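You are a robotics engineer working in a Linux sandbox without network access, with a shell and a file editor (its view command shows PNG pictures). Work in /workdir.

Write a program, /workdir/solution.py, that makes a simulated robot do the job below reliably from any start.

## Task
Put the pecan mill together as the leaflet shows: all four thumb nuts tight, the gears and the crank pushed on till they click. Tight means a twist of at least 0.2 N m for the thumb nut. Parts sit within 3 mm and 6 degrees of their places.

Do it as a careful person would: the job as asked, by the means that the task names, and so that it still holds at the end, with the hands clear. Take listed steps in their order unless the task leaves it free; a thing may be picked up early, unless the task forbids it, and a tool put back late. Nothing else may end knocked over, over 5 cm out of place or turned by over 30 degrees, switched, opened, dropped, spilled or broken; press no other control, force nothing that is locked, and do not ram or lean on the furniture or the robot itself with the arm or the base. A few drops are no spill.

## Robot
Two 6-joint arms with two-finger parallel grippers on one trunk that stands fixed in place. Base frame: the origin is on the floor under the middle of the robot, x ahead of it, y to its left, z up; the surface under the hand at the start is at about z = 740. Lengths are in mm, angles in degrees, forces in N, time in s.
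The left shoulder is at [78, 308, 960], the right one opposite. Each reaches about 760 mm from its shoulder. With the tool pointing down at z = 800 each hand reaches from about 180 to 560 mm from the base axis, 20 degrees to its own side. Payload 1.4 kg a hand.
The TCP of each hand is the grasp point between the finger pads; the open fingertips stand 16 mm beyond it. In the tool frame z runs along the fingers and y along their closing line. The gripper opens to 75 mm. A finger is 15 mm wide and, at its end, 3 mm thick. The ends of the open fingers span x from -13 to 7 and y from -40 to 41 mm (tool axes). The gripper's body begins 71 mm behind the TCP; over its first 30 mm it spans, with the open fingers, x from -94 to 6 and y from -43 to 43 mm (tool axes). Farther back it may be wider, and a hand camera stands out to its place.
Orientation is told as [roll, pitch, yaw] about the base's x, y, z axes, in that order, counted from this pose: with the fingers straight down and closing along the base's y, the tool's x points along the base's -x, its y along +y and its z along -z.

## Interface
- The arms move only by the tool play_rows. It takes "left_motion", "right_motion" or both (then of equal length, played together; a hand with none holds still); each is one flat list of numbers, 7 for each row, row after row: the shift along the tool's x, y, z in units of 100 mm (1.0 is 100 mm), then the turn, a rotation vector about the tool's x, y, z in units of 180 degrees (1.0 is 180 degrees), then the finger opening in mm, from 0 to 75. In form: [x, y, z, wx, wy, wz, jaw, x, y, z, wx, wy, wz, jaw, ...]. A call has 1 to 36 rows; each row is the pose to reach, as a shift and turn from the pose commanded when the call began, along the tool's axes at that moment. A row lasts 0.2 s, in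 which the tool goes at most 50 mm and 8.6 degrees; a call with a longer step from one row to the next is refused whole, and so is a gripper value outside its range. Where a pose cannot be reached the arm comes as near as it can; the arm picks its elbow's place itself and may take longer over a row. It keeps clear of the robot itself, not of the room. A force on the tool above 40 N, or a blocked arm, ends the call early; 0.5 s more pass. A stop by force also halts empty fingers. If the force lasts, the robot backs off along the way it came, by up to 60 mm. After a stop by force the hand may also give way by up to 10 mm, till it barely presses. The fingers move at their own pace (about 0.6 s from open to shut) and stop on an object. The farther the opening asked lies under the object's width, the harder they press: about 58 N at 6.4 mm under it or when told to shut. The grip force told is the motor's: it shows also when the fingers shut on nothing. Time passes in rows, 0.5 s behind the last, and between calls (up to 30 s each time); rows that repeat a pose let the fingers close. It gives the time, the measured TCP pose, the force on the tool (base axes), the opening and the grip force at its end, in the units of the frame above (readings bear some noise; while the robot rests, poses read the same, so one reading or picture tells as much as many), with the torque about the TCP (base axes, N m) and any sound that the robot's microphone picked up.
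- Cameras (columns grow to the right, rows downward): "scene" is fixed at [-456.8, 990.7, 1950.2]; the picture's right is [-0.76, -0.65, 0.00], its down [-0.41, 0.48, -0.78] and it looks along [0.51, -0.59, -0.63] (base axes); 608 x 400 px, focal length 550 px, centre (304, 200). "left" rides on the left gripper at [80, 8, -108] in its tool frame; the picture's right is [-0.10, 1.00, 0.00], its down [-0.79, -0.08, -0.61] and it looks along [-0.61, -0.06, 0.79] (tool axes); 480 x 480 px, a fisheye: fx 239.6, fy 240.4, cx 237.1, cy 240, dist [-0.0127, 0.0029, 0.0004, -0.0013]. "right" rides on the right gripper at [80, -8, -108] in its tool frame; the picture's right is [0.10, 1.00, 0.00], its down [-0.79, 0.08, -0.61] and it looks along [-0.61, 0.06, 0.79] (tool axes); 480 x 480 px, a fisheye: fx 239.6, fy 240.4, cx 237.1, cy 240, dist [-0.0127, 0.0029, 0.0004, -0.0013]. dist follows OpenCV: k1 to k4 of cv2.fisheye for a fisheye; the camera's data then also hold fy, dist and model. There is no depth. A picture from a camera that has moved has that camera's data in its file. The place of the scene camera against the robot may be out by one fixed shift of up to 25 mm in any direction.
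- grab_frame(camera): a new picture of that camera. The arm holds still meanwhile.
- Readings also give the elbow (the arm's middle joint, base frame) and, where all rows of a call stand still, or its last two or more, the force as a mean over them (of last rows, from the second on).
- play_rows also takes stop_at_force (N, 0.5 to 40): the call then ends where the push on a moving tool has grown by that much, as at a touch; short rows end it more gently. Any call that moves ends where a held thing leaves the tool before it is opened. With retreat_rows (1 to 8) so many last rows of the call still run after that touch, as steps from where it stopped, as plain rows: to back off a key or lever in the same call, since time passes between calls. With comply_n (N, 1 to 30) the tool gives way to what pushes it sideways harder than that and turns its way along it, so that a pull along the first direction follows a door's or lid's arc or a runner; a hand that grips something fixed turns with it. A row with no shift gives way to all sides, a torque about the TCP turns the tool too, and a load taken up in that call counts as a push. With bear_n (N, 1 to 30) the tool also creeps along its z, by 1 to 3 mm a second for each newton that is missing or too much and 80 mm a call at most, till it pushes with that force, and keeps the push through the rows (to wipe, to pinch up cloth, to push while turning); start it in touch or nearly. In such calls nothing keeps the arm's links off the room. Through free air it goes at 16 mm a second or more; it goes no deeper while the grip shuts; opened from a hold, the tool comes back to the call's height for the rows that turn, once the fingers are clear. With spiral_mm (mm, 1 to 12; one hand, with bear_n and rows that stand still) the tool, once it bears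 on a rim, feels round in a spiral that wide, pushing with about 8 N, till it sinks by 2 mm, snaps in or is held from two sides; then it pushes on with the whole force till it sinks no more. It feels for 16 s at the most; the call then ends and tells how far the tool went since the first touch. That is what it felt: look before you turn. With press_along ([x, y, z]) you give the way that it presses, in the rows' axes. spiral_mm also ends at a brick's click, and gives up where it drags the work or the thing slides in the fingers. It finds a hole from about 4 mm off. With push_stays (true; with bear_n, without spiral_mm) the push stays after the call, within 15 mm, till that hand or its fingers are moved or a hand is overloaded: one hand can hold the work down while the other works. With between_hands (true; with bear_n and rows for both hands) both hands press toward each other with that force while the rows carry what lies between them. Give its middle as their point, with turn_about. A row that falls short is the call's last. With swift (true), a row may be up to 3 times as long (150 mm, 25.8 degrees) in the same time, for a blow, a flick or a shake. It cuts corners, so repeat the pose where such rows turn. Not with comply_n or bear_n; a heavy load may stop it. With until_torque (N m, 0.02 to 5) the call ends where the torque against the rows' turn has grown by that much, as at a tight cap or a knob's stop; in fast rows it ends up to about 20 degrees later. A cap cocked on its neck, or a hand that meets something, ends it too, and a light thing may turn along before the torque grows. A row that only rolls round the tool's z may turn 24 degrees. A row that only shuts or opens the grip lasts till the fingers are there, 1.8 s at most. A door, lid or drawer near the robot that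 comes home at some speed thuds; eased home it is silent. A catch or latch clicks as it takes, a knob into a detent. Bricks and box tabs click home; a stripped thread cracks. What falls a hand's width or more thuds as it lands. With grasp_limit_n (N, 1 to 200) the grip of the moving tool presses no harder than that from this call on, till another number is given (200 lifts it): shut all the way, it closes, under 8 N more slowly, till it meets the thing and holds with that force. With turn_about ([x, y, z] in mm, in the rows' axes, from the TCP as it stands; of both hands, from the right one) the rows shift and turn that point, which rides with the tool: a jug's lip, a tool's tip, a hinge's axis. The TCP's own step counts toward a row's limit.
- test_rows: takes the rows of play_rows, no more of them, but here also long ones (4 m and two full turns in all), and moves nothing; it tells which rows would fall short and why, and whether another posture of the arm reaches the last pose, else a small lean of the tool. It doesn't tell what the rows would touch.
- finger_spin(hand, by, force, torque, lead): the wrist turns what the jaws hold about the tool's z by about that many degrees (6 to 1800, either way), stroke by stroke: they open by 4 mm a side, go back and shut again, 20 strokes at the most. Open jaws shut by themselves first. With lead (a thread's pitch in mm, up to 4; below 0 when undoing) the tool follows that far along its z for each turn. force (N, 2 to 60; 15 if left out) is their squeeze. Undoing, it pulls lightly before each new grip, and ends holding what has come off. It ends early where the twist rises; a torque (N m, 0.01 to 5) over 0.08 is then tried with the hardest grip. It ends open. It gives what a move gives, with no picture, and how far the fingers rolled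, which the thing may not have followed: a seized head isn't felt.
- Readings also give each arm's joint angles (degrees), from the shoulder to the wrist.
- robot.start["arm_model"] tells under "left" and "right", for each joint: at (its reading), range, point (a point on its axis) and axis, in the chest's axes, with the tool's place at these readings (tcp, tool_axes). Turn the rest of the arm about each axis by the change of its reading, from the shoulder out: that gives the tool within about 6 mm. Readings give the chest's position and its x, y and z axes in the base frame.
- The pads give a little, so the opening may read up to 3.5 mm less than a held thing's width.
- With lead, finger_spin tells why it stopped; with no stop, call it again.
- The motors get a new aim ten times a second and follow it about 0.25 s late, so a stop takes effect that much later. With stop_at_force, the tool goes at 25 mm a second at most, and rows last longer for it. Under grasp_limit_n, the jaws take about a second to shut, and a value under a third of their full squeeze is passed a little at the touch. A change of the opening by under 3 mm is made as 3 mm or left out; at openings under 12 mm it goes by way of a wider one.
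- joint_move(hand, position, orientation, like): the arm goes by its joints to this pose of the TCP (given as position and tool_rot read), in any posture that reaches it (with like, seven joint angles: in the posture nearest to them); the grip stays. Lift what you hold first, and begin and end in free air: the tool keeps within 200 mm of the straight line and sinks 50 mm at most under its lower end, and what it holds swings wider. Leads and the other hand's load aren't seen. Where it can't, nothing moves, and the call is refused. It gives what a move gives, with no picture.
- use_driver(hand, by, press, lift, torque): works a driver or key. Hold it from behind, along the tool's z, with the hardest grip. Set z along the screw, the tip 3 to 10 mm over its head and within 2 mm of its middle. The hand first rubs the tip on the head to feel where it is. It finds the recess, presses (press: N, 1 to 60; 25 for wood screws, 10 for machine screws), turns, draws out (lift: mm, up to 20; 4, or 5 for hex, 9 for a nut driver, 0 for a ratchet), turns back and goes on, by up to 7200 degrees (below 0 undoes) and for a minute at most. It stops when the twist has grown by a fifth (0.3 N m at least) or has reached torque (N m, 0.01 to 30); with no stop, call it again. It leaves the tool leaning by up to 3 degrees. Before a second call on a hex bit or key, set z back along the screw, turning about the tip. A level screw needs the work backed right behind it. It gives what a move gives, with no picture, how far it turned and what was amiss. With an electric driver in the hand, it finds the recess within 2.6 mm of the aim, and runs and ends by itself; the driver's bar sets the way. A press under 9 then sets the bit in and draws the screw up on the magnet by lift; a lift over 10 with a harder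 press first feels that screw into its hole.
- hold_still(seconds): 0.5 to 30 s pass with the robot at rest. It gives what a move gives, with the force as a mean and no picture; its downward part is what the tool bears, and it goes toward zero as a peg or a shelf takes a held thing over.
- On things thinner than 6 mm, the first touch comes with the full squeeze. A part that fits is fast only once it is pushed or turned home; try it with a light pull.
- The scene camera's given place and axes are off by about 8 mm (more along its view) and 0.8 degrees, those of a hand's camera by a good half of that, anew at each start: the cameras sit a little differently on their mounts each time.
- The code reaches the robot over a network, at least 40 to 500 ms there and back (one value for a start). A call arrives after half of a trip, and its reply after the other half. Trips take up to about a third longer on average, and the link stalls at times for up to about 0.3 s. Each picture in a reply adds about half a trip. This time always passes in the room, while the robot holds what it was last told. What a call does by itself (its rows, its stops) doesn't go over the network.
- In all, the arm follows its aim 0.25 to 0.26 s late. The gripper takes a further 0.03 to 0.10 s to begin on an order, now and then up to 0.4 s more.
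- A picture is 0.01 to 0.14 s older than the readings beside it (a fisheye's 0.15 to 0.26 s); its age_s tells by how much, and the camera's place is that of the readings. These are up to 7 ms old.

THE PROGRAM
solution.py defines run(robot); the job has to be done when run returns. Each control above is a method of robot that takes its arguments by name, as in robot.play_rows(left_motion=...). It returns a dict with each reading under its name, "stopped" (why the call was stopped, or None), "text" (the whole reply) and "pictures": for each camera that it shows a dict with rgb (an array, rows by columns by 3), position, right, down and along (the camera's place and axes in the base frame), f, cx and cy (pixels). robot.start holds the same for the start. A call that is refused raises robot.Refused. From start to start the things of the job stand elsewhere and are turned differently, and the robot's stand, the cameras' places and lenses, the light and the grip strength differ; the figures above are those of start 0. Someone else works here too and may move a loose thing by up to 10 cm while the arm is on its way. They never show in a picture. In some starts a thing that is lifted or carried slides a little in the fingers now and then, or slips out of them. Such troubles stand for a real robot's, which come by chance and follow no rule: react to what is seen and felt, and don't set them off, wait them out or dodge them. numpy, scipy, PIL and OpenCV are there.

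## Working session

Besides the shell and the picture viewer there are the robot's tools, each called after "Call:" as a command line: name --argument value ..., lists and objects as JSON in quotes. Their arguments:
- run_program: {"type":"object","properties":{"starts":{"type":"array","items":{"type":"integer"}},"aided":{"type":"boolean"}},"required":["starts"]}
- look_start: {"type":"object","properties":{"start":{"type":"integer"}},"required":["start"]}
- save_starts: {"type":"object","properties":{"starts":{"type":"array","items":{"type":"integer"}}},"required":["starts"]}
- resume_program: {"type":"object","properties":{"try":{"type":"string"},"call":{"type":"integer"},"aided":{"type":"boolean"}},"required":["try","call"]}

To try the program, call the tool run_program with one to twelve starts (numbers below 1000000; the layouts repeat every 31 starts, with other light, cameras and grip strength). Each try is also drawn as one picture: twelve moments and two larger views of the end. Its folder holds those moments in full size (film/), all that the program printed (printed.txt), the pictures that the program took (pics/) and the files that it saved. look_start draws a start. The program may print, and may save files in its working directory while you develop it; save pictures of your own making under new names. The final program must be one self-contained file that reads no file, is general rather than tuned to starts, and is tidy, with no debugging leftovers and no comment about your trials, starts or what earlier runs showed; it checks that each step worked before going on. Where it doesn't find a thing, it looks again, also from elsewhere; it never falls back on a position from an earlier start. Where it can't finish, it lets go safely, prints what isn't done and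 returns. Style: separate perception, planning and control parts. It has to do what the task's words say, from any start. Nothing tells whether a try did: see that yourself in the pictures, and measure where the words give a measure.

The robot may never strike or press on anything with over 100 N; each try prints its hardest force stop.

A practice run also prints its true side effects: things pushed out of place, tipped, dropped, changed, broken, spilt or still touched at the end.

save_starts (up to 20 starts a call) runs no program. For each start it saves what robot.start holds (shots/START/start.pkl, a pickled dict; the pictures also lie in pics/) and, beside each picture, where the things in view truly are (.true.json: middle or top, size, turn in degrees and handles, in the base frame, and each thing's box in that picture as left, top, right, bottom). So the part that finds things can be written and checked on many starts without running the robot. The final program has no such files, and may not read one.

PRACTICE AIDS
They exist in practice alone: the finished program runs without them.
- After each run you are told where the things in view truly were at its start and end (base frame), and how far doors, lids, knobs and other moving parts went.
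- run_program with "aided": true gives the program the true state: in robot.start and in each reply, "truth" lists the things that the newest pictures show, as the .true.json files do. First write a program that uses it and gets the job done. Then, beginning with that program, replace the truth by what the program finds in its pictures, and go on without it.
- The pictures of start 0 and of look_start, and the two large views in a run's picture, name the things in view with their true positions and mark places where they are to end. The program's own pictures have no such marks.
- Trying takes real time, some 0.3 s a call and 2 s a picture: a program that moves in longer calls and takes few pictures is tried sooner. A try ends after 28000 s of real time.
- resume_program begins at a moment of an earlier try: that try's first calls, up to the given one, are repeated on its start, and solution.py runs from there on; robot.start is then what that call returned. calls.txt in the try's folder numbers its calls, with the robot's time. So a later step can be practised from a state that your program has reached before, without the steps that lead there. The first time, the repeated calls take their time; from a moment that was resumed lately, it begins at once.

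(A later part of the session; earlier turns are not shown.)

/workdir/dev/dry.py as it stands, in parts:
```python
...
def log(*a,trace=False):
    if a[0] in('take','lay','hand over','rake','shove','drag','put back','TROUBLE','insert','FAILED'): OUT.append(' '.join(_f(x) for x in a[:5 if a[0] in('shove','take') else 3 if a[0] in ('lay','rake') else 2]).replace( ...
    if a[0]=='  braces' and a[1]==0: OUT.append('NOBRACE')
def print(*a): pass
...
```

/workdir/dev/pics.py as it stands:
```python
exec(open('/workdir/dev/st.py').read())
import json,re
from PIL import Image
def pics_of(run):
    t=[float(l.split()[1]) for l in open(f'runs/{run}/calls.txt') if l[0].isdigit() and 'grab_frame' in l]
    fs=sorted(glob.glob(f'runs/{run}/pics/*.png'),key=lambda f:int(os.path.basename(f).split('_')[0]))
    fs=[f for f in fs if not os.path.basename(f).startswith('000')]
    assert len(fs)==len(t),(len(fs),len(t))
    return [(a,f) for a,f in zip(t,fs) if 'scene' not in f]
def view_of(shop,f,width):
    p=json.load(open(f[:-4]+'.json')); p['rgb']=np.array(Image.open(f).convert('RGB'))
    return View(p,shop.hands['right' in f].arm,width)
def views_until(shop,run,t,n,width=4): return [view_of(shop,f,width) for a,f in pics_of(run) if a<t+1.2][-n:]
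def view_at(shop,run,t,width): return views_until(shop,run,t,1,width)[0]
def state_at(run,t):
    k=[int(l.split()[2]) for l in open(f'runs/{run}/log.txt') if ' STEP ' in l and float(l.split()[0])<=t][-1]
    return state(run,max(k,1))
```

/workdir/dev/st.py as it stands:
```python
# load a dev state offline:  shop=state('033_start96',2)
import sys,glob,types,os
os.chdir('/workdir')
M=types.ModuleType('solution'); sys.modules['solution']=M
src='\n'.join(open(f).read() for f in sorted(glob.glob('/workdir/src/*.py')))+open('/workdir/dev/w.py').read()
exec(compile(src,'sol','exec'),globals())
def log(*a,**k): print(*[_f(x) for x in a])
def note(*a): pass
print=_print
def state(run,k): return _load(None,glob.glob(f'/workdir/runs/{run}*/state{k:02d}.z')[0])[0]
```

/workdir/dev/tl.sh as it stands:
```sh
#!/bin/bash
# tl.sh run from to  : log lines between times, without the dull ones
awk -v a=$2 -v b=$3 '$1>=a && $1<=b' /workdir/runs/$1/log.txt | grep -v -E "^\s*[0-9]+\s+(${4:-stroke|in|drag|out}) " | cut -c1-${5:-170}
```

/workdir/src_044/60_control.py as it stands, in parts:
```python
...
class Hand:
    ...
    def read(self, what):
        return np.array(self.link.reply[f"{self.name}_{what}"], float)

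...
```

```bash
cd /workdir; cat src/43_finder.py src/44_sights.py; sed -n '/def gaze/,$p' src/62_shop.py
```

```text
# ---------------------------------------------------------------- perception: finding parts

PAINTS = ("grey", "silver", "black", "white", "blue", "brass", "brown", "wooden")
LAYERS = np.array([4.0, 13.0, 22.0, 31.0, 42.0])
CELL = 4.0


def ramp(value, zero, one):
    return np.clip((value - zero) / (one - zero), 0, 1)


def paint_maps(view, window=np.s_[:, :]):
    """For each pixel and each of the paints, how well they agree: from 0 to 255."""
    light, red, blue = cv2.split(view.tint(window))
    rgb = np.float32(view.rgb[window]) + 8
    bluish = np.maximum(ramp(blue, 0.4, 0.55), ramp(rgb[..., 2] / rgb[..., 0], 1.1, 1.3) * ramp(red, -0.15, -0.25))
    grey = ramp(blue, 0.05, 0.15) * ramp(blue, 0.55, 0.42) * ramp(red, -0.01, -0.08)
    black = np.maximum(grey * ramp(light, 0.0, -0.35), ramp(light, -0.7, -1.1) * ramp(blue, -0.3, -0.1) * ramp(red, 0.25, 0.1))
    white = ramp(blue, 0.02, 0.11) * (1 - bluish) * ramp(red, 0.01, -0.05) * ramp(light, -0.7, -0.25)
    brown = ramp(red + 0.55 * blue, 0.02, 0.06) * ramp(light, -0.05, -0.2) * ramp(red, 0.35, 0.25) * ramp(blue, -0.2, -0.08)
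    wooden = ramp(abs(light), 0.12, 0.35) * ramp(blue, 0.13, 0.06) * ramp(blue, -0.6, -0.4) * ramp(red, 0.4, 0.3)
    return np.uint8(255 * np.dstack([grey, grey, black, white, bluish, ramp(blue, -0.3, -0.55), brown, wooden]))


def sight_lines(view, screens, rim=0):
    """The pixels that are taken neither by the hand nor by the screens (shapes with their places on the bench)."""
    mask, there = np.zeros_like(view.open_sight, np.uint8), inv(view.camera)
    for shape, place in screens:
        mask |= silhouette(view, shape, there @ place)
    return view.open_sight & (cv2.dilate(mask, np.ones((2 * rim + 1,) * 2)) == 0)


@lru_cache(maxsize=None)
def stencils(kind, rest):
    """For each turn of a lying part, weights on the cells round it: for its paints inside it, against them beside it."""
    place, period = (kind.rests + kind.tumbles)[rest]
    half = int(np.hypot(*apply(place, kind.shape.corners)[:, :2].T).max() / CELL) + 5
    grid = np.stack(np.meshgrid(*[CELL * np.arange(-half, half + 1)] * 2, LAYERS, indexing="ij"), axis=-1)
    coats = {paint: Shape([Piece(p.corners) for p in kind.shape.pieces if p.paint == paint])
             for paint in {p.paint for p in kind.shape.pieces} - {None}}
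    found = {}
    for yaw in np.arange(0, max(period, 1), 15 if half < 22 else 10):
        points = apply(inv(spin(Z, yaw) @ place), grid.reshape(-1, 3))
        depths = {paint: coat.depth(points).reshape(grid.shape[:-1]) for paint, coat in coats.items()}
        depths, found[yaw] = {paint: depth for paint, depth in depths.items() if depth.min() < 1}, []
        for paint, depth in depths.items():
            inside = ramp(depth, 1.5, -1.5)
            beside = (depth.min(axis=2, keepdims=True) > 7) & (depth < 15) & inside.any(axis=(0, 1))
            weights = (inside / inside.sum() - beside / beside.sum()) / len(depths)
            found[yaw] += [(PAINTS.index(paint), layer, np.float32(weights[..., layer]))
                           for layer in range(len(LAYERS)) if weights[..., layer].any()]
    return found


Guess = namedtuple("Guess", "score kind place usual")


class PaintVotes:
    """For cells above a stretch of the bench, the share of the pictures that show each paint there."""

    def __init__(self, views, screens, low=(100, -720), high=(900, 720)):
        self.grid = bench_grid(CELL, TABLE + LAYERS, low, high).astype(np.float32)
        votes, seen = np.zeros(self.grid.shape[:-1] + (len(PAINTS),), np.float32), np.float32(0.02)
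        for view in views:
            points = apply(np.float32(inv(view.camera)), self.grid)
            pixels = view.project(points)
            weight = view.sample(pixels, np.uint8(sight_lines(view, screens)))
            weight *= (250 / np.linalg.norm(points, axis=-1)) ** 4
            votes += weight[..., None] * view.sample(pixels, paint_maps(view))
            seen = seen + weight
        self.shares = np.ascontiguousarray((votes / (255 * seen[..., None])).transpose(3, 2, 0, 1))

    def guesses(self, kind, count, fallen):
        """The likeliest spots for a kind of part; for each the ways that it may lie there, the best first."""
        rests = kind.rests + kind.tumbles * fallen
        ways = [(rest, yaw) for rest in range(len(rests)) for yaw in stencils(kind, rest)]
        scores = np.array([sum(cv2.filter2D(self.shares[paint, layer], -1, weights)
                               for paint, layer, weights in stencils(kind, rest)[yaw]) for rest, yaw in ways])
        best = scores.max(axis=0)
        peaks = np.argwhere((best >= cv2.dilate(best, np.ones((9, 9)))) & (best > 0.1))
        for i, j in peaks[np.argsort(-best[tuple(peaks.T)])[:count]]:
            near = np.s_[max(i - 4, 0):i + 5, max(j - 4, 0):j + 5]
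            spots = self.grid[near][:, :, 0, :2].reshape(-1, 2)
            guesses = [Guess(score[near].max(), kind, flat_pose(*spots[score[near].argmax()], yaw, TABLE) @ rests[rest].place, rest == 0)
                       for (rest, yaw), score in zip(ways, scores)]
            yield sorted((g for g in guesses if g.score > 0.6 * best[i, j]), key=lambda g: -g.score)


def screens_for(view, things):
    there = inv(view.camera)
    return [view.hand] + [(shape, there @ place, 1.0) for shape, place in things]


def near_things(things, spot, reach=170):
    return [(shape, place) for shape, place in things if np.linalg.norm(apply(place, shape.centre) - spot) < shape.radius + reach]


def best_views(views, shape, place, things, count):
    """The pictures that show a thing the largest and least hidden."""
    points = apply(place, shape.centre + 0.6 * (shape.corners[::len(shape.corners) // 8] - shape.centre))
    rated = []
    for view in views:
        camera = view.camera
        clear = view.sample(view.project(apply(inv(camera), points)), np.uint8(view.open_sight))[:] > 0
        for screen, at in things:
            clear &= ~screen.hides(apply(inv(at), points), apply(inv(at), camera[:3, 3]), 3.0)
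        rated.append(clear.mean() ** 2 / np.linalg.norm(camera[:3, 3] - points.mean(axis=0)))
    return [views[k] for k in np.argsort(rated)[::-1][:count] if rated[k] > 1 / 900]


def paint_match(view, shape, place, screens):
    """By how much more a shape's paints show within its outline than round it."""
    whole = silhouette(view, shape, place)
    window = cv2.dilate(whole, np.ones((13, 13)))
    x, y, w, h = cv2.boundingRect(window)
    crop, sight = np.s_[y:y + h, x:x + w], view.open_sight.copy()
    for screen, at, _ in screens[1:]:
        sight &= (silhouette(view, screen, at) == 0) | (at[2, 3] > place[2, 3])
    around = (window > cv2.dilate(whole, np.ones((5, 5))))[crop] & sight[crop]
    if not around.any():
        return 0.0
    maps, matches = paint_maps(view, crop) / 255, []
    for paint in {p.paint for p in shape.pieces} - {None}:
        within = (silhouette(view, shape, place, [p for p in shape.pieces if p.paint == paint]) & sight)[crop] > 0
        if within.any():
            shown = maps[..., PAINTS.index(paint)]
            matches.append(shown[within].mean() - shown[around].mean())
    return np.mean(matches or [0.0])


Find = namedtuple("Find", "score kind place sightings likeness", defaults=((), 0.0))


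def measure(kind, start, views, screens, calibration):
    """Fits a lying part in several pictures at once, and rates how well it matches them: above 1 is a match."""
    shape, place = kind.shape, start
    doubts = [calibration.doubt(view, start) for view in views]
    for reach, sideways, yaw in ((9, 6, 6), (4, 1.5, 1.5)):
        loose = bench_doubt(place, sideways, min(sideways, kind.lift), yaw)
        fits = [search_shape(view, shape, inv(view.camera) @ place, doubt + loose, hidden, reach)
                for view, doubt, hidden in zip(views, doubts, screens)]
        measures = [(view.camera @ fit.place, (fit_noise(fit) + doubt) / (fit.score + 0.01) ** 2)
                    for view, fit, doubt in zip(views, fits, doubts)]
        place = merge(start, bench_doubt(start, 20, kind.lift, 20, 0.02), measures)
        if np.mean(sorted(fit.score for fit in fits)[-3:]) < 0.55 * kind.pass_mark:
            return Find(0.0, kind, start)
    matches = np.array(sorted((fit.score, paint_match(view, shape, fit.place, hidden)) for view, fit, hidden in zip(views, fits, screens)))
    score = matches[-3:].mean(axis=0) @ (1, 0.3) / kind.pass_mark
    return Find(score, kind, place, list(zip(views, fits)), matches.mean(axis=0).sum() if kind.small else score)


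def examine(guesses, views, things, calibration):
    """Tries the ways that a part may lie at a spot against the edges in the best pictures."""
    kind, spot = guesses[0].kind, guesses[0].place
    things = near_things(things, spot[:3, 3])
    views = best_views(views, kind.shape, spot, things, 5)
    if len(views) < 2:
        return Find(0.0, kind, spot)
    screens = [screens_for(view, things) for view in views]

    def promise(guess):
        return 0.5 * guess.score + 0.05 * guess.usual + np.mean([
            likely_shifts(view, kind.shape, inv(view.camera) @ guess.place, hidden, 9, 1)[0][1]
            for view, hidden in zip(views[:3], screens)])

    rivals, finds = sorted(guesses[:60 if kind.small else 24], key=promise, reverse=True) if len(guesses) > 1 else guesses, []
    while rivals and len(finds) < (7 if kind.small else 3) and (not finds or finds[0][0].score > 0):
        finds.append((measure(kind, rivals[0].place, views, screens, calibration), rivals[0]))
        rivals = [g for g in rivals if gap(g.place, finds[-1][1].place @ kind.turns)[1].min() > 40]
    likest = max(finds, key=lambda tried: tried[0].likeness * (1 + (0.02 if kind.small else 0.04) * tried[1].usual))[0]
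    return likest._replace(score=max(find.score for find, _ in finds))


def overlaps(kind, place, things):
    core = apply(place, kind.shape.centre + 0.7 * (kind.balls[:, :3] - kind.shape.centre))
    return any(np.mean(shape.depth(apply(inv(at), core)) < 7) > 0.3 for shape, at in near_things(things, place[:3, 3], 60))


def find_parts(kind, count, fallen, votes, views, things, calibration):
    """Up to so many matches or near matches for a kind of part, apart from the things that are known."""
    finds = []
    for guesses in votes.guesses(kind, 8 + 4 * count, fallen):
        taken = things + [(kind.shape, find.place) for find in finds if find.score > 1.08]
        if len(taken) == len(things) + count:
            break
        if not overlaps(kind, guesses[0].place, taken):
            finds.append(examine(guesses, views, taken, calibration))
    chosen = []
    for find in sorted(finds, key=lambda find: -find.score):
        if find.score > 0.75 and not overlaps(kind, find.place, things + [(kind.shape, other.place) for other in chosen]):
            chosen.append(find)
    return chosen[:count]


def bare_share(views, screens):
    """For each cell of the bench, the share of the pictures that show nothing there but wood or the screens."""
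    grid = bench_grid(CELL)[:, :, 0]
    votes = seen = 0.1
    for view in views:
        light, red, blue = cv2.split(view.tint(np.s_[:, :]))
        rough = cv2.morphologyEx(light, cv2.MORPH_GRADIENT, np.ones((3, 3)))
        bare = ramp(rough, 0.22, 0.12) * ramp(abs(blue + 0.05), 0.2, 0.13) * ramp(abs(red + 0.5 * blue), 0.07, 0.04)
        points = apply(inv(view.camera), grid)
        pixels = view.project(points)
        weight = view.sample(pixels, np.uint8(sight_lines(view, screens, 5))) * np.minimum(1, 330 / np.linalg.norm(points, axis=-1)) ** 4
        votes, seen = votes + weight * view.sample(pixels, cv2.erode(bare, np.ones((3, 3)))), seen + weight
    return votes / seen
# ---------------------------------------------------------------- perception: taking stock, and close looks

def take_stock(views, wanted, bench, calibration, around=None, reach=220, mark=1.0):
    """Looks for so many parts of each kind, all over the bench or round a spot, on which a poorer match than the mark will do.

    Returns the finds, and the spots at which something nearly matched.
    """
    def passes(find):
        if sum(gap(tool, find.place)[0] < 70 for tool in bench.tried[find.kind]) > 4:
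            return find.score > 1
        return find.score > (0.85 if around is not None and np.linalg.norm(find.place[:2, 3] - around[:2]) < 12 else mark)

    things = [thing for thing in bench.things() if thing[0] is not CRADLE or not set(ROLLERS) & set(wanted)] + [(CHEST, np.eye(4))]
    window = () if around is None else (around[:2] - reach, around[:2] + reach)
    votes, found, doubtful = PaintVotes(views, [things[0], things[-1]], *window), [], []
    for kind, count in wanted.items():
        finds = find_parts(kind, count, kind in bench.handled, votes, views, things, calibration)
        sure = [find for find in finds if passes(find)]
        found, things = found + sure, things + [(kind.shape, find.place) for find in sure]
        doubtful += [find.place[:3, 3] for find in finds if not passes(find)]
    return found, doubtful


def settle(finds, calibration):
    """Calibrates the arms on found parts as well, and gives the places that follow."""
    marks = [Landmark(find.place, find.kind.lift) for find in finds]
    for mark, find in zip(marks, finds):
        for view, fit in find.sightings:
            if fit.score > 0.45:
                calibration.add(view, mark, fit)
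    calibration.solve(3)
    return [mark.place for mark in marks]


def least_seen(views, bench, count, around=None):
    """The free spots within reach, or round a spot, that the pictures show the worst."""
    grid, things = bench_grid(CELL, TABLE + 10)[:, :, 0], bench.things() + [(CHEST, np.eye(4))]
    seen = 0.0
    for view in views:
        points = apply(inv(view.camera), grid)
        seen = seen + view.sample(view.project(points), np.uint8(sight_lines(view, things))) / np.linalg.norm(points, axis=-1) ** 4
    near = np.min([np.linalg.norm(CELLS - arm_base(side)[:2], axis=-1) for side in SIGNS], axis=0) < 750
    near &= around is None or np.linalg.norm(CELLS - around[:2], axis=-1) < 170
    taken = np.any([footprint(thing) for thing in things[:-1]], axis=0)
    free = near & (distance_transform_edt(~bench.top) < 120 / CELL) & (distance_transform_edt(~taken) > 12 / CELL)
    seen = np.where(free & (bench.clutter[0][0].depth(grid.reshape(-1, 3) + 40 * Z).reshape(free.shape) > 0), seen, np.inf)
    for _ in range(count):
        spot = grid[np.unravel_index(seen.argmin(), seen.shape)]
        seen = np.where(np.linalg.norm(grid - spot, axis=-1) < 130, np.inf, seen)
        yield spot


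def sight_part(view, kind, place, things, doubt):
    """Where a part is, near a place, by one picture from close by; and how well it matches: above 1 is a match."""
    screens = screens_for(view, near_things(things, place[:3, 3]))
    fit = search_shape(view, kind.shape, inv(view.camera) @ place, doubt, screens, 24)
    score = (fit.score + 0.3 * paint_match(view, kind.shape, fit.place, screens)) / kind.pass_mark
    note(view, f"{kind.name} {score:.2f} {fit.count}", (kind.shape, fit.place, screens))  #D
    return merge(place, doubt, [(view.camera @ fit.place, fit_noise(fit))]), score


def sight_held(view, kind, tool, doubt, usual):
    """The hand's pose in the axes of the part that it holds, its match, and whether the part has slid in the fingers.

    The doubt says how far the given pose may be out along the camera's line of sight, and in its lean.
    """
    def doubts(across, along, lean):
        carry = adjoint(tool @ spin(Y, -36))
        return carry @ spread(across, 0.5, along, 1.5, lean, 1.5) @ carry.T

    guess, screens = inv(tool @ view.arm.mount), [view.hand]
    reaches, doubt = ((4, 3, 2), 0.25) if kind.small else ((10, 6, 3, 2), min(doubt, 1))
    best = kept = fit_shape(view, kind.shape, guess, doubts(2, 1.4 * doubt, 3 * doubt), screens, reaches)
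    for angle in (0, 12, -12, 24, -24, 36, -36)[:1 if kind.small else 7] if kept.score < 0.85 * usual else ():
        turned = inv(view.arm.mount) @ spin(Y, angle) @ inv(tool)
        slid = search_shape(view, kind.shape, turned, doubts(6, 0.5, 1) if kind.small else doubts(6, 6, 6), screens, 20)
        step = pose_step(view.arm.mount @ kept.place @ inv(view.arm.mount @ slid.place))
        if abs(step[1]) < 3 and np.linalg.norm(step[[0, 2, 4]]) > 3:
            best = max(best, slid._replace(score=slid.score - 0.08 - abs(angle) / 600), key=lambda fit: fit.score)
    return inv(view.arm.mount @ best.place), best.score, best is not kept


def sight_grip(view, kind, grip, tool, fingers, things):
    """The pose of another hand, which stands at a tool pose, in the axes of the part that it holds; and its match."""
    doubt = adjoint(grip) @ (spread(4, 2, 4, 1, 1, 1) if kind.small else spread(5, 1, 5, 1.5, 5, 1.5)) @ adjoint(grip).T
    seen, match = max((sight_part(view, kind, tool @ spin(Y, angle) @ inv(grip), things + [(fingers, tool)], doubt)
                       for angle in (0, 7, -7, 14, -14)[:1 if kind.small else 5]), key=lambda sight: sight[1])
    return inv(seen) @ tool, match


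FRAME_WITH_HOPPER = Shape(frame_pieces() + [piece.moved(shift(z=TOP)) for piece in hopper_pieces()], 4.0)


def sight_mill(view, bench, calibration, held=(), sideways=3.0, yaw=1.0):
    """Where the mill stands by one picture from close by, and how well it matches."""
    shape = FRAME_WITH_HOPPER if HOPPER_SEAT in bench.seated else FRAME
    screens = screens_for(view, near_things(bench.things(HOPPER_SEAT)[1:], bench.mill[:3, 3]) + list(held))
    guess, doubt = inv(view.camera) @ bench.mill, calibration.doubt(view, bench.mill) + bench_doubt(bench.mill, sideways, 0.5, yaw)
    fit = fit_shape(view, shape, guess, doubt, screens, (8, 5, 3, 2, 2))
    for angle in (0, -4 * yaw, 4 * yaw):
        if fit.score < 0.55:
            start = likely_shifts(view, shape, guess @ spin(Z, angle), screens, 36, 1)[0][0]
            fit = max(fit, fit_shape(view, shape, guess, 4 * doubt, screens, (10, 6, 3, 2, 2), start), key=lambda f: f.score)
    note(view, f"mill {fit.score:.2f} {fit.count}", (shape, fit.place, screens), *[(s, inv(view.camera) @ p, [view.hand]) for s, p in held])  #D
    return view.camera @ fit.place, fit.score
    def gaze(self, hand, spot, count, outlook=GAZE):
        """Up to so many pictures of a spot, one after the other, from unlike sides."""
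        if self.bench:
            choices = self.vantages(hand, spot, outlook, self.bench.things() if spot[2] < TABLE + 140 else [])
        else:
            choices = lookouts(hand.arm, spot, outlook._replace(lowest=OVERHEAD))
        for joints in spread_out(choices, [*SURVEY, *hand.lookouts[-9:]], min(count, len(choices))):
            hand.lookouts.append(joints)
            try:
                self.go(self.call(hand.arm), joints, SLIM)
            except (Stopped, NoWay):
                continue
            yield hand.look()

    def gaze_near(self, spot, count, outlook=GAZE):
        """Pictures of a spot by the free hand that is nearer to it, and by the other if these are too few."""
        hands = sorted((hand for hand in self.hands if not hand.hold), key=lambda hand: -hand.side * spot[1])
        return islice((view for hand in hands for view in self.gaze(hand, spot, count, outlook)), count)

    def overview(self):
        views = []
        for hand in self.hands:
            if not hand.hold:
                for joints in SURVEY:
                    self.go(self.call(hand.arm), joints, SLIM)
                    views.append(hand.look())
        return views

    def fit_mounts(self, start):
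        """Finds how the cameras sit on the hands."""
        views = []
        for hand in self.hands:
            own = [View(start["pictures"][hand.name], hand.arm, hand.width)]
            hand.travel([PARK], OPEN)
            own.append(hand.look())
            hand.arm.mount = inv(max((fit_mount(view) for view in own), key=lambda fit: fit.score).place)
            views += own
        return views

    def locate_mill(self, views):
        """Finds the frame from closer pictures of where some pictures show red, or of where it was. These are added to them."""
        for count in (4, 7):
            spot = spot_mill(views)[0] if views else self.bench.mill[:3, 3]
            target = spot + (TOP if self.bench else 90) * Z
            close = [view for hand in self.hands if not hand.hold for view in self.gaze(hand, target, count)]
            views += close
            mill = find_mill(close, spot, self.calibration) if close else None
            if mill:
                return mill
        raise Trouble("the mill's frame is not to be found")

    def survey(self):
        """Finds the frame, the parts and the free room on the bench."""
        views = self.fit_mounts(self.link.robot.start) + self.overview()
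        mill = self.locate_mill(views)
        finds, doubtful = take_stock(views, KIT, Bench(mill.place), self.calibration)
        places = settle(finds, self.calibration)
        self.bench = Bench(mill.place)
        for find, place in zip(finds, places):
            self.bench.add(find.kind, place)
        log("stock", self.bench.mill[:2, 3], round(yaw_of(self.bench.mill)), "lacking", [k.name for k in self.lacking()], [a.errors for a in self.arms])  #D
        self.chart(views)
        if self.lacking():
            self.search(doubtful, views)
            self.chart(views)

    def chart(self, views):
        self.bench.chart(bare_share(views, self.bench.things() + [(CHEST, np.eye(4))]) > 0.5)

    def search(self, spots, views=None):
        """Looks for the lacking parts: at some spots, and then wherever the pictures show the least."""
        views, around = ([], spots[0] if spots else None) if views is None else (views, None)
        for attempt, mark in enumerate((1.0, 0.96, 0.91, 0.85)):
            if attempt == 2 and around is not None or not (spots or views):
                views, around = views + self.overview(), None
            for spot in spots[:2]:
                views += self.gaze_near(np.r_[spot[:2], TABLE + 10], 3, CLOSE if attempt else GAZE)
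            for spot in list(least_seen(views, self.bench, 2, around)) if attempt or around is None else ():
                views += self.gaze_near(spot, 3)
            finds, spots = take_stock(views, self.lacking(), self.bench, self.calibration, around, mark=mark)
            for find in finds:
                self.bench.add(find.kind, self.inspect(find) if find.kind.tumbles and find.kind in self.bench.handled else find.place)
            log("search", attempt, len(views), [(f.kind.name, f.place[:3, 3].round(), round(f.score, 2)) for f in finds], "doubtful", np.round(spots))  #D
            if not self.lacking():
                return

    def inspect(self, find):
        """The place of a found part by pictures from close by and low down, which tell better how it lies."""
        spot = apply(find.place, find.kind.shape.centre)
        views = list(self.gaze_near(spot, 4, SIDELONG))
        views += self.gaze_near(spot, 5 - len(views), CLOSE._replace(distances=(170, 220)))
        finds = take_stock(views, {find.kind: 1}, self.bench, self.calibration, spot, 70)[0] if len(views) > 2 else []
        log("  inspect", len(views), [(f.place[:3, 3], f.place[:3, 2] * 10, round(f.score, 2)) for f in [find, *finds]], true_all(self, find.kind))  #D
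        for view in views[:3]: note(view, "inspect", ((finds or [find])[0].kind.shape, inv(view.camera) @ (finds or [find])[0].place, [view.hand]))  #D
        return (finds or [find])[0].place

    def look_at_mill(self, hand, view, sideways=3.0, yaw=1.0):
        """The mill's place as a hand sees it from where it is, which is what counts for that hand's next moves."""
        held = [(hand.hold.kind.shape, hand.tool @ inv(hand.hold.grip.tool))] if hand.hold else []
        mill, match = sight_mill(view, self.bench, self.calibration, held, sideways, yaw)
        log("  mill", hand.name, round(match, 2), pose_step(inv(self.bench.mill) @ mill))  #D
        if match < 0.4:
            raise MillAstray("the mill is not where it was")
        far, wide = gap(upright(mill), self.bench.mill)
        if far > 6 or wide > 2.5:
            self.bench.mill = upright(mill)
        return mill
```

```bash
cd /workdir; cat > /tmp/a.py <<'E'
exec(open('/workdir/dev/pics.py').read())
import subprocess
rows=subprocess.run("grep -H -E 'search .*bearing' runs/04[2-4]_*/log.txt",shell=True,capture_output=True,text=True).stdout.splitlines()
ins=subprocess.run("grep -H -B0 -A1 -E '  inspect' runs/04[2-4]_*/log.txt",shell=True,capture_output=True,text=True).stdout.splitlines()
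for a,b in zip(ins,ins[1:]):
    if 'inspect' in a and 'bearing' in b and 'search' in b:
        run=a.split('/')[1]; t=int(a.split(':')[1].split()[0]); print(run,t,a.split('inspect')[1][:230], 'white' in b)
E
python3 /tmp/a.py; cat dev/tumb.py
```

```text
042_start139 399  4 [[[459.3 171.9 740.2] [-0.0 -0.0 10.0] 1.45] [[458.8 161.4 740.3] [-0.0 0.0 10.0] 1.41]] [[[349.0 358.0 757.0] -123.0 0] [[466.0 168.0 757.0] -77.0 0]] False
043_start143 1092  4 [[[615.2 460.2 740.2] [-0.0 -0.0 10.0] 1.42] [[619.7 462.9 739.1] [-0.0 -0.0 10.0] 1.26]] [[[600.0 489.0 752.0] 115.0 0] [[515.0 -102.0 842.0] -57.0 0]] True
043_start143 1564  1 [[[797.7 145.9 743.9] [-7.5 -6.6 0.0] 1.46]] [[[515.0 -102.0 872.0] 123.0 0] [[780.0 173.0 745.0] 134.0 90]] False
043_start143 1648  4 [[[752.8 147.0 743.2] [-7.5 -6.6 -0.0] 1.54] [[754.4 147.5 742.7] [-7.5 -6.6 -0.0] 1.51]] [[[515.0 -102.0 872.0] 123.0 0] [[736.0 171.0 745.0] 134.0 90]] False
043_start143 1730  4 [[[722.5 147.9 744.7] [-7.5 -6.6 0.0] 1.39] [[722.4 148.1 743.4] [-7.5 -6.6 0.0] 1.52]] [[[515.0 -102.0 872.0] 123.0 0] [[706.0 171.0 745.0] 134.0 90]] False
043_start143 1823  4 [[[699.5 150.4 744.2] [-7.5 -6.7 0.0] 1.54] [[701.2 150.0 743.6] [-7.5 -6.6 0.0] 1.47]] [[[515.0 -102.0 872.0] 123.0 0] [[684.0 172.0 745.0] 135.0 90]] False
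043_start143 1921  4 [[[671.3 134.6 744.6] [-7.4 -6.7 0.0] 1.31] [[671.0 134.4 743.9] [-7.5 -6.7 0.0] 1.54]] [[[515.0 -102.0 872.0] 123.0 0] [[655.0 154.0 745.0] 135.0 90]] False
043_start143 2020  4 [[[623.3 137.7 745.1] [-7.4 -6.7 -0.0] 1.51] [[625.2 135.6 744.2] [-7.4 -6.7 0.0] 1.41]] [[[515.0 -102.0 872.0] 123.0 0] [[608.0 153.0 745.0] 135.0 90]] False
043_start143 2112  4 [[[574.8 138.5 744.6] [-7.4 -6.8 0.0] 1.42] [[574.4 138.9 745.7] [-7.4 -6.8 0.0] 1.54]] [[[515.0 -102.0 872.0] 123.0 0] [[559.0 154.0 745.0] 136.0 90]] False
043_start143 2180  4 [[[458.1 13.1 744.3] [-3.7 9.3 -0.0] 1.28] [[458.6 11.3 744.9] [-3.7 9.3 -0.0] 1.56]] [[[515.0 -102.0 872.0] 123.0 0] [[453.0 50.0 745.0] -155.0 90]] False
043_start144 468  4 [[[295.5 33.8 739.5] [0.0 0.0 10.0] 1.34] [[293.2 40.2 740.7] [-0.0 -0.0 10.0] 1.33]] [[[272.0 32.0 752.0] -130.0 0] [[477.0 41.0 842.0] -60.0 0]] True
043_start144 1154  4 [[[357.5 243.4 745.4] [-1.2 -9.9 -0.0] 1.56] [[362.7 241.5 744.3] [-1.3 -9.9 -0.0] 1.53]] [[[336.0 221.0 745.0] -8.0 90] [[478.0 42.0 872.0] -60.0 0]] False
043_start146 5159  4 [[[481.0 376.9 744.4] [-3.6 9.3 0.0] 1.29] [[483.6 377.4 743.7] [-3.6 9.3 -0.0] 1.17]] [[[759.0 515.0 757.0] 87.0 0] [[472.0 388.0 745.0] -158.0 90]] False
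043_start148 803  4 [[[512.9 266.3 740.2] [-0.0 0.0 10.0] 1.34] [[513.3 264.1 739.5] [-0.0 0.0 10.0] 1.45]] [[[526.0 257.0 752.0] 161.0 0] [[390.0 305.0 752.0] 72.0 0]] True
043_start148 1260  4 [[[515.2 265.0 739.5] [-0.0 0.0 10.0] 1.3] [[515.7 264.4 739.6] [-0.0 0.0 10.0] 1.45]] [[[528.0 257.0 752.0] 162.0 0] [[484.0 201.0 842.0] -32.0 0]] True
043_start148 1614  2 [[[516.1 265.6 739.0] [-0.0 0.0 10.0] 1.35]] [[[529.0 258.0 752.0] 162.0 0] [[484.0 197.0 842.0] -31.0 0]] True
043_start148 2394  4 [[[570.1 68.3 741.6] [-0.0 0.0 10.0] 1.18]] [[[447.0 244.0 872.0] -15.0 0] [[580.0 59.0 757.0] -161.0 0]] False
043_start150 1856  2 [[[631.2 120.0 738.2] [0.0 0.0 10.0] 1.34]] [[[538.0 88.0 872.0] 106.0 0] [[633.0 122.0 757.0] -61.0 0]] False
044_start156 899  0 [[[381.6 421.8 740.6] [-0.0 0.0 10.0] 1.19]] [[[378.0 423.0 752.0] -128.0 0] [[436.0 295.0 842.0] -149.0 0]] True
044_start156 1387  0 [[[460.2 434.3 745.6] [-5.0 8.7 0.0] 1.3]] [[[446.0 452.0 745.0] 31.0 90] [[436.0 295.0 872.0] 31.0 0]] False
044_start157 614  3 [[[233.6 319.6 740.5] [0.0 0.0 10.0] 1.32] [[234.9 319.4 741.5] [0.0 0.0 10.0] 1.3]] [[[238.0 319.0 752.0] -85.0 0] [[359.0 145.0 842.0] -164.0 0]] True
044_start157 693  4 [[[245.9 254.3 739.5] [0.0 0.0 10.0] 1.35] [[248.1 252.3 740.2] [-0.0 0.0 10.0] 1.23]] [[[252.0 254.0 753.0] -43.0 180] [[359.0 145.0 842.0] -164.0 0]] True
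044_start158 293  0 [[[675.2 -11.5 742.9] [-2.5 -9.7 0.0] 1.46]] [[[273.0 50.0 757.0] -44.0 0] [[667.0 -45.0 745.0] 164.0 90]] False
044_start158 1608  0 [[[681.0 -42.5 743.5] [-2.7 -9.6 0.0] 1.4]] [[[497.0 33.0 872.0] -59.0 0] [[671.0 -75.0 745.0] 162.0 90]] False
044_start158 1688  0 [[[646.2 -54.1 742.3] [-2.7 -9.6 0.0] 1.47]] [[[497.0 33.0 872.0] -59.0 0] [[636.0 -88.0 745.0] 162.0 90]] False
044_start158 1773  2 [[[624.5 -89.1 743.5] [-3.0 -9.5 0.0] 1.6]] [[[497.0 33.0 872.0] -59.0 0] [[614.0 -120.0 745.0] 161.0 90]] False
044_start158 1862  3 [[[625.3 -124.1 744.2] [-3.8 -9.3 0.0] 1.37] [[625.4 -125.1 743.4] [-3.8 -9.2 0.0] 1.29]] [[[497.0 33.0 872.0] -59.0 0] [[613.0 -155.0 745.0] 156.0 90]] False
044_start158 1944  3 [[[626.9 -159.5 744.6] [-4.6 -8.9 0.0] 1.0] [[627.0 -158.9 743.2] [-4.5 -8.9 0.0] 1.47]] [[[497.0 33.0 872.0] -59.0 0] [[612.0 -187.0 745.0] 152.0 90]] False
044_start158 2028  0 [[[610.1 -182.9 744.1] [-5.4 -8.4 0.0] 1.47]] [[[497.0 33.0 872.0] -59.0 0] [[594.0 -213.0 745.0] 146.0 90]] False
044_start158 2110  0 [[[616.3 -210.0 743.9] [-6.6 -7.5 0.0] 1.25]] [[[497.0 33.0 872.0] -59.0 0] [[595.0 -237.0 745.0] 136.0 90]] False
044_start158 2198  0 [[[615.1 -209.2 744.1] [-6.7 -7.4 0.0] 1.44]] [[[497.0 33.0 872.0] -59.0 0] [[595.0 -237.0 745.0] 136.0 90]] False
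044_start158 2287  1 [[[609.2 -229.4 742.9] [-7.5 -6.6 0.0] 1.26]] [[[497.0 33.0 872.0] -59.0 0] [[586.0 -254.0 745.0] 130.0 90]] False
044_start158 2358  1 [[[608.2 -230.0 743.8] [-7.5 -6.6 0.0] 1.45]] [[[497.0 33.0 872.0] -59.0 0] [[586.0 -254.0 745.0] 130.0 90]] False
044_start158 2402  1 [[[607.8 -229.6 744.0] [-7.5 -6.6 0.0] 1.12]] [[[497.0 33.0 872.0] -59.0 0] [[586.0 -254.0 745.0] 130.0 90]] False
044_start158 2443  1 [[[607.6 -228.7 744.5] [-7.5 -6.7 0.0] 1.24]] [[[497.0 33.0 872.0] -59.0 0] [[586.0 -254.0 745.0] 130.0 90]] False
044_start158 2511  1 [[[608.6 -229.0 743.4] [-7.5 -6.7 0.0] 1.38]] [[[497.0 33.0 872.0] -59.0 0] [[586.0 -254.0 745.0] 130.0 90]] False
044_start158 2549  1 [[[607.3 -228.4 744.9] [-7.5 -6.6 0.0] 0.85]] [[[497.0 33.0 872.0] -59.0 0] [[586.0 -254.0 745.0] 130.0 90]] False
044_start158 2588  1 [[[607.6 -229.4 744.1] [-7.4 -6.7 0.0] 1.08]] [[[497.0 33.0 872.0] -59.0 0] [[586.0 -254.0 745.0] 130.0 90]] False
044_start158 2632  1 [[[607.3 -229.8 744.0] [-7.5 -6.6 0.0] 1.17]] [[[497.0 33.0 872.0] -59.0 0] [[586.0 -254.0 745.0] 130.0 90]] False
044_start158 2711  1 [[[608.4 -229.0 744.0] [-7.5 -6.6 0.0] 1.51]] [[[497.0 33.0 872.0] -59.0 0] [[586.0 -254.0 745.0] 130.0 90]] False
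044_start158 2809  1 [[[608.6 -230.8 744.0] [-7.5 -6.6 0.0] 1.39]] [[[497.0 33.0 872.0] -59.0 0] [[586.0 -254.0 745.0] 130.0 90]] False
044_start158 2847  1 [[[609.0 -228.7 743.9] [-7.4 -6.8 0.0] 1.06]] [[[497.0 33.0 872.0] -59.0 0] [[586.0 -254.0 745.0] 130.0 90]] False
044_start161 1450  4 [[[492.8 137.2 744.3] [6.5 -7.6 0.0] 1.43] [[492.2 137.7 745.9] [6.5 -7.6 0.0] 1.43]] [[[507.0 126.0 745.0] 41.0 90] [[546.0 -87.0 872.0] -106.0 0]] False
044_start162 1030  4 [[[410.6 511.0 746.0] [-7.1 -7.1 0.0] 1.5] [[410.4 512.1 745.9] [-7.1 -7.1 -0.0] 1.35]] [[[395.0 502.0 745.0] 136.0 90] [[437.0 136.0 872.0] -1.0 0]] False
__name__='x'; exec(open('/workdir/dev/dry.py').read()); __name__='__main__'
def case(a):
    name,t,pos,yaw=a; kind=K[name]
    A,M,P,B=pickle.load(open('/workdir/data/full70.pkl','rb')); arms=[Arm(s,a[0]) for s,a in zip((1,-1),A)]
    b=Bench(flat_pose(405,-100,-15,TABLE)); seat=first_seat(kind)
    for s in (LEAFLET[:LEAFLET.index(seat)] if seat in LEAFLET else []): b.seated[s]=s.place
    b.add(kind,flat_pose(*pos,yaw,TABLE)@kind.tumbles[t].place); b.top|=(CELLS[...,0]>280)&(abs(CELLS[...,1])<560); b.chart(np.ones(CELLS.shape[:2],bool)); OUT.clear(); PEND.clear()
    s=object.__new__(Shop); s.link=L(); s.hands=[FH(nm,a) for nm,a in zip(SIDES,arms)]; s.arms=arms; s.bench=b; s.chance=np.random.default_rng(0)
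    s.calibration=types.SimpleNamespace(doubt=lambda v,p:0); s.lacking=lambda:({} if b.loose or holder(s) else {kind:1}); t0=time.process_time()
    try: put_in(s,seat); r='ok'
    except Trouble as e: r='FAIL '+str(e)[:14]
    return name,t,r+':'+''.join(o[0] for o in OUT),round(time.process_time()-t0)
import multiprocessing as mp
names=sys.argv[1:]
C=[(k.name,t,pos,yaw) for k in KIT if any(n in k.name for n in names) for t in range(len(k.tumbles)) if not os.environ.get("T") or f"{k.name[:5]}{t}" in os.environ["T"] for pos,yaw in (((420,200),0),((540,120),100),((380,-350),200),((560,-330),300))]
with mp.Pool(int(os.environ.get('J',2))) as p: R=p.map(case,C,1)
for i in range(0,len(R),4): _print(R[i][0],R[i][1],-K[R[i][0]].tumbles[R[i][1]].place[2,:3].round(1),[r[2:] for r in R[i:i+4]])
```

```bash
cd /workdir; dev/tl.sh 044_start155 0 9999 "stroke|in|drag|out|see|route|anchor|held|mill|probe" 190 | grep -v STEP | head -24; dev/tl.sh 044_start155 0 9999 "stroke|in|drag|out|see|route|anchor|held|mill|probe" 190 | grep -B6 -A6 -m1 "thumb nut is not where"; echo; dev/tl.sh 044_start158 0 9999 "stroke|in|drag|out|route|anchor|mill|probe" 190 | grep -B24 -A14 -m1 "rake blue"
```

```text
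  139 stock [511.6 -1.0] -91 lacking [catch box] [[-1.5 -1.2 -0.1 4.7 -0.8 3.7 0.3 1.3 1.0 0.7 -0.3 0.1 -0.3 -0.2] [1.8 -0.9 -1.2 1.7 2.7 -1.6 0.3 1.4 1.3 0.2 -0.2 -0.1 -0.2 -0.1]]
  209 search 0 33 [[catch box [338.0 106.0 740.0] 1.1]] doubtful []
  209 shove [465.0 -25.0] -120 7 []
  266 shove [469.0 -28.0] -122 2 []
  266 take catch box [338.0 106.0 740.0] 1 cost 2.4 jaw 17.2 z [0.0 0.0 -1.0]
  288   shut [1.0 -0.3 -1.4 -0.3 -0.0 0.1] w 3.1
  290 insert catch box left z [-0.0 -0.0 -1.0]
  310   mouth [0.8 -116.7 29.0] [TRUE [[3.4 -113.9 31.0] 0 0 [748.0 793.0]]]
  379   confirm catch box 1.1 [0.8 2.6 -0.4 -0.2 0.2 -0.7] [TRUE [[0.4 -63.4 30.0] 0 0 [748.0 792.0]]]
  386 push right [0.5 -0.3 -0.8] 0.6
  396   confirm catch box 1.21 [0.6 -42.4 0.1 -1.0 0.2 0.1] [TRUE [[0.4 -63.4 30.0] 0 0 [748.0 792.0]]]
  406   pushed -2.5
  406 take white bearing [439.0 436.0 740.0] 1 cost 1.1 jaw 24 z [0.1 0.1 -1.0]
  429   shut [-0.9 -0.7 -0.0 0.3 -0.1 -0.1] w 9.4
  432 lay white bearing [340.0 144.0 740.0]
  439   down [-0.0 -0.0 1.3 -0.0 -0.3 0.0]
  445 take white bearing [340.0 144.0 740.0] -1 cost 2.7 jaw 24 z [0.4 0.3 -0.9]
  466   shut [0.9 0.2 -0.1 -0.1 0.2 0.0] w 9.4
  468 insert white bearing right z [0.3 0.4 -0.9]
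  481   aside 0.49 0.7 0.77 [0.7 0.0 -0.2 -0.9 -1.0 0.6]
  497   mouth [0.4 44.1 172.3] [TRUE [[1.4 47.0 173.0] 0 1 [900.0 925.0]]]
  518   confirm white bearing 1.26 [0.2 0.7 0.6 -1.7 0.4 -1.9] [TRUE [[-0.5 44.5 102.0] 0 0 [830.0 855.0]]]
  518 take white bearing [262.0 263.0 740.0] 1 cost 4.1 jaw 24 z [0.1 -0.5 -0.9]
  542   shut [0.0 0.5 0.2 0.0 -0.1 0.0] w 9.4
 2336 rake thumb nut [661.0 19.0 740.0] 1 4.6 [-22.5 -39.0 0.0] z [0.5 -0.8 -0.4]
 2366   raked [-24.5 -39.8 -6.0]
 2407   inspect 2 [[[662.3 20.1 757.0] [-0.0 0.0 -10.0] 1.1]] [[[673.0 -1.0 748.0] 153.0 0] [[552.0 12.0 903.0] -50.0 0] [[479.0 -117.0 903.0] -27.0 0]]
 2407 search 0 3 [[thumb nut [662.0 20.0 757.0] 1.1]] doubtful []
 2407 rake thumb nut [662.0 20.0 757.0] 1 3.3 [-39.0 22.5 0.0] z [0.5 -0.8 -0.4]
 2421 TROUBLE the thumb nut lies a little elsewhere @put_in>fetch>make_way>rake_in>close_in
 2425 TROUBLE the thumb nut is not where it was @put_in>fetch>make_way
 2454   inspect 1 [[[671.9 -5.9 757.0] [0.0 -0.0 -10.0] 1.12]] [[[673.0 -1.0 748.0] 153.0 0] [[552.0 12.0 903.0] -50.0 0]]
 2454 search 0 3 [[thumb nut [672.0 -6.0 757.0] 1.12]] doubtful []
 2454 TROUBLE the thumb nut is not where it was @put_in>fetch>make_way
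 2484   inspect 2 [[[664.8 15.2 757.0] [-0.0 0.0 -10.0] 1.11]] [[[673.0 -1.0 748.0] 153.0 0] [[552.0 12.0 903.0] -50.0 0]]
 2484 search 0 3 [[thumb nut [665.0 15.0 757.0] 1.11]] doubtful []
 2484 rake thumb nut [665.0 15.0 757.0] 1 5.7 [-22.5 -39.0 0.0] z [0.5 -0.8 -0.4]

 1360   mouth [19.6 -19.6 160.6] [TRUE [[21.3 -19.1 161.0] -2 89 [875.0 927.0]]]
 1392   confirm silver roller 0.0 [0.0 -0.0 0.0 0.0 0.0 0.0] [TRUE [[20.6 -16.4 114.0] -1 90 [829.0 880.0]]]
 1399   confirm silver roller 1.62 [-0.3 0.9 0.3 0.6 -0.0 -0.1] [TRUE [[20.6 -16.4 114.0] -1 90 [829.0 880.0]]]
 1399 STEP 8 putting the blue bearing in calls 565 cpu 132
 1399 take blue bearing [275.0 57.0 740.0] -1 cost 1.7 jaw 24 z [-0.3 0.2 -0.9]
 1417   see blue bearing 1.49 [2.9 -0.7 0.8 0.7 -0.4 0.6]
 1420   see blue bearing 1.46 [1.1 -0.1 0.6 -0.5 -0.5 -0.2]
 1424   shut [0.2 0.5 -0.1 0.0 0.2 0.2] w 9.0
 1426   held 0.9  [-0.4 -0.3 -0.1 -0.5 0.2 0.5] w 9.0
 1426 lay blue bearing [328.0 -60.0 740.0]
 1430   held 0.86  [-0.0 -0.4 -0.7 -0.7 -0.1 0.4] w 9.0
 1435   down [-0.3 2.3 -0.5 0.3 0.1 -0.0]
 1442 take blue bearing [328.0 -60.0 740.0] 1 cost 1.7 jaw 24 z [0.1 -0.6 -0.8]
 1458   see blue bearing 1.34 [-6.8 4.6 2.6 0.7 0.1 0.1]
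 1461   see blue bearing 1.33 [-1.6 0.9 0.2 -0.1 0.1 0.2]
 1471   shut [0.6 0.2 0.2 -0.1 0.2 -0.1] w 9.0
 1474   held 0.95  [1.3 0.3 -0.2 -0.7 -0.2 0.3] w 9.0
 1474 insert blue bearing left z [0.4 -0.5 -0.8]
 1480   held 0.74  [0.6 -0.1 1.7 -0.1 0.6 0.6] w 9.0
 1487   aside 0.49 0.75 1.55 [-1.1 0.1 -2.1 1.7 -0.6 -1.0]
 1502   held 0.79  [-2.6 -0.3 -0.9 -1.4 0.4 1.1] w 9.0
 1505   mouth [-1.5 45.6 173.1] [TRUE [[0.7 45.7 171.0] -1 1 [894.0 929.0]]]
 1529   confirm blue bearing 1.37 [1.0 1.2 4.1 0.7 2.7 -0.5] [TRUE [[1.1 44.4 132.0] 0 0 [855.0 889.0]]]
 1529 STEP 9 putting the blue bearing in calls 620 cpu 136
 1529 rake blue bearing [675.0 -11.0 745.0] -1 8.9 [-0.0 -75.0 0.0] z [0.6 0.1 -0.8]
 1564   see blue bearing 1.63 [-3.0 -1.7 -1.1 -0.0 0.0 -0.2]
 1566   see blue bearing 1.58 [1.3 -1.2 1.4 -0.3 -0.3 -0.0]
 1584   raked [-0.8 -69.1 -3.2]
 1608   inspect 0 [[[681.0 -42.5 743.5] [-2.7 -9.6 0.0] 1.4]] [[[497.0 33.0 872.0] -59.0 0] [[671.0 -75.0 745.0] 162.0 90]]
 1608 search 0 3 [[blue bearing [681.0 -42.0 744.0] 1.4]] doubtful []
 1608 rake blue bearing [681.0 -42.0 745.0] -1 4.3 [-39.0 -22.5 0.0] z [0.6 0.6 -0.6]
 1646   see blue bearing 1.56 [-3.1 -2.6 -0.4 -0.1 -0.4 -0.1]
 1649   see blue bearing 1.54 [-0.5 -2.3 -0.1 -0.3 0.0 0.0]
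 1664   raked [-39.3 -20.8 -1.5]
 1688   inspect 0 [[[646.2 -54.1 742.3] [-2.7 -9.6 0.0] 1.47]] [[[497.0 33.0 872.0] -59.0 0] [[636.0 -88.0 745.0] 162.0 90]]
 1688 search 0 3 [[blue bearing [646.0 -54.0 742.0] 1.47]] doubtful []
 1688 rake blue bearing [646.0 -54.0 745.0] -1 4.6 [-22.5 -39.0 0.0] z [0.6 0.6 -0.6]
 1724   see blue bearing 1.51 [0.0 -2.2 4.2 -0.2 -0.5 -0.0]
 1727   see blue bearing 1.52 [-2.5 -2.1 -2.5 -0.2 0.3 -0.1]
```

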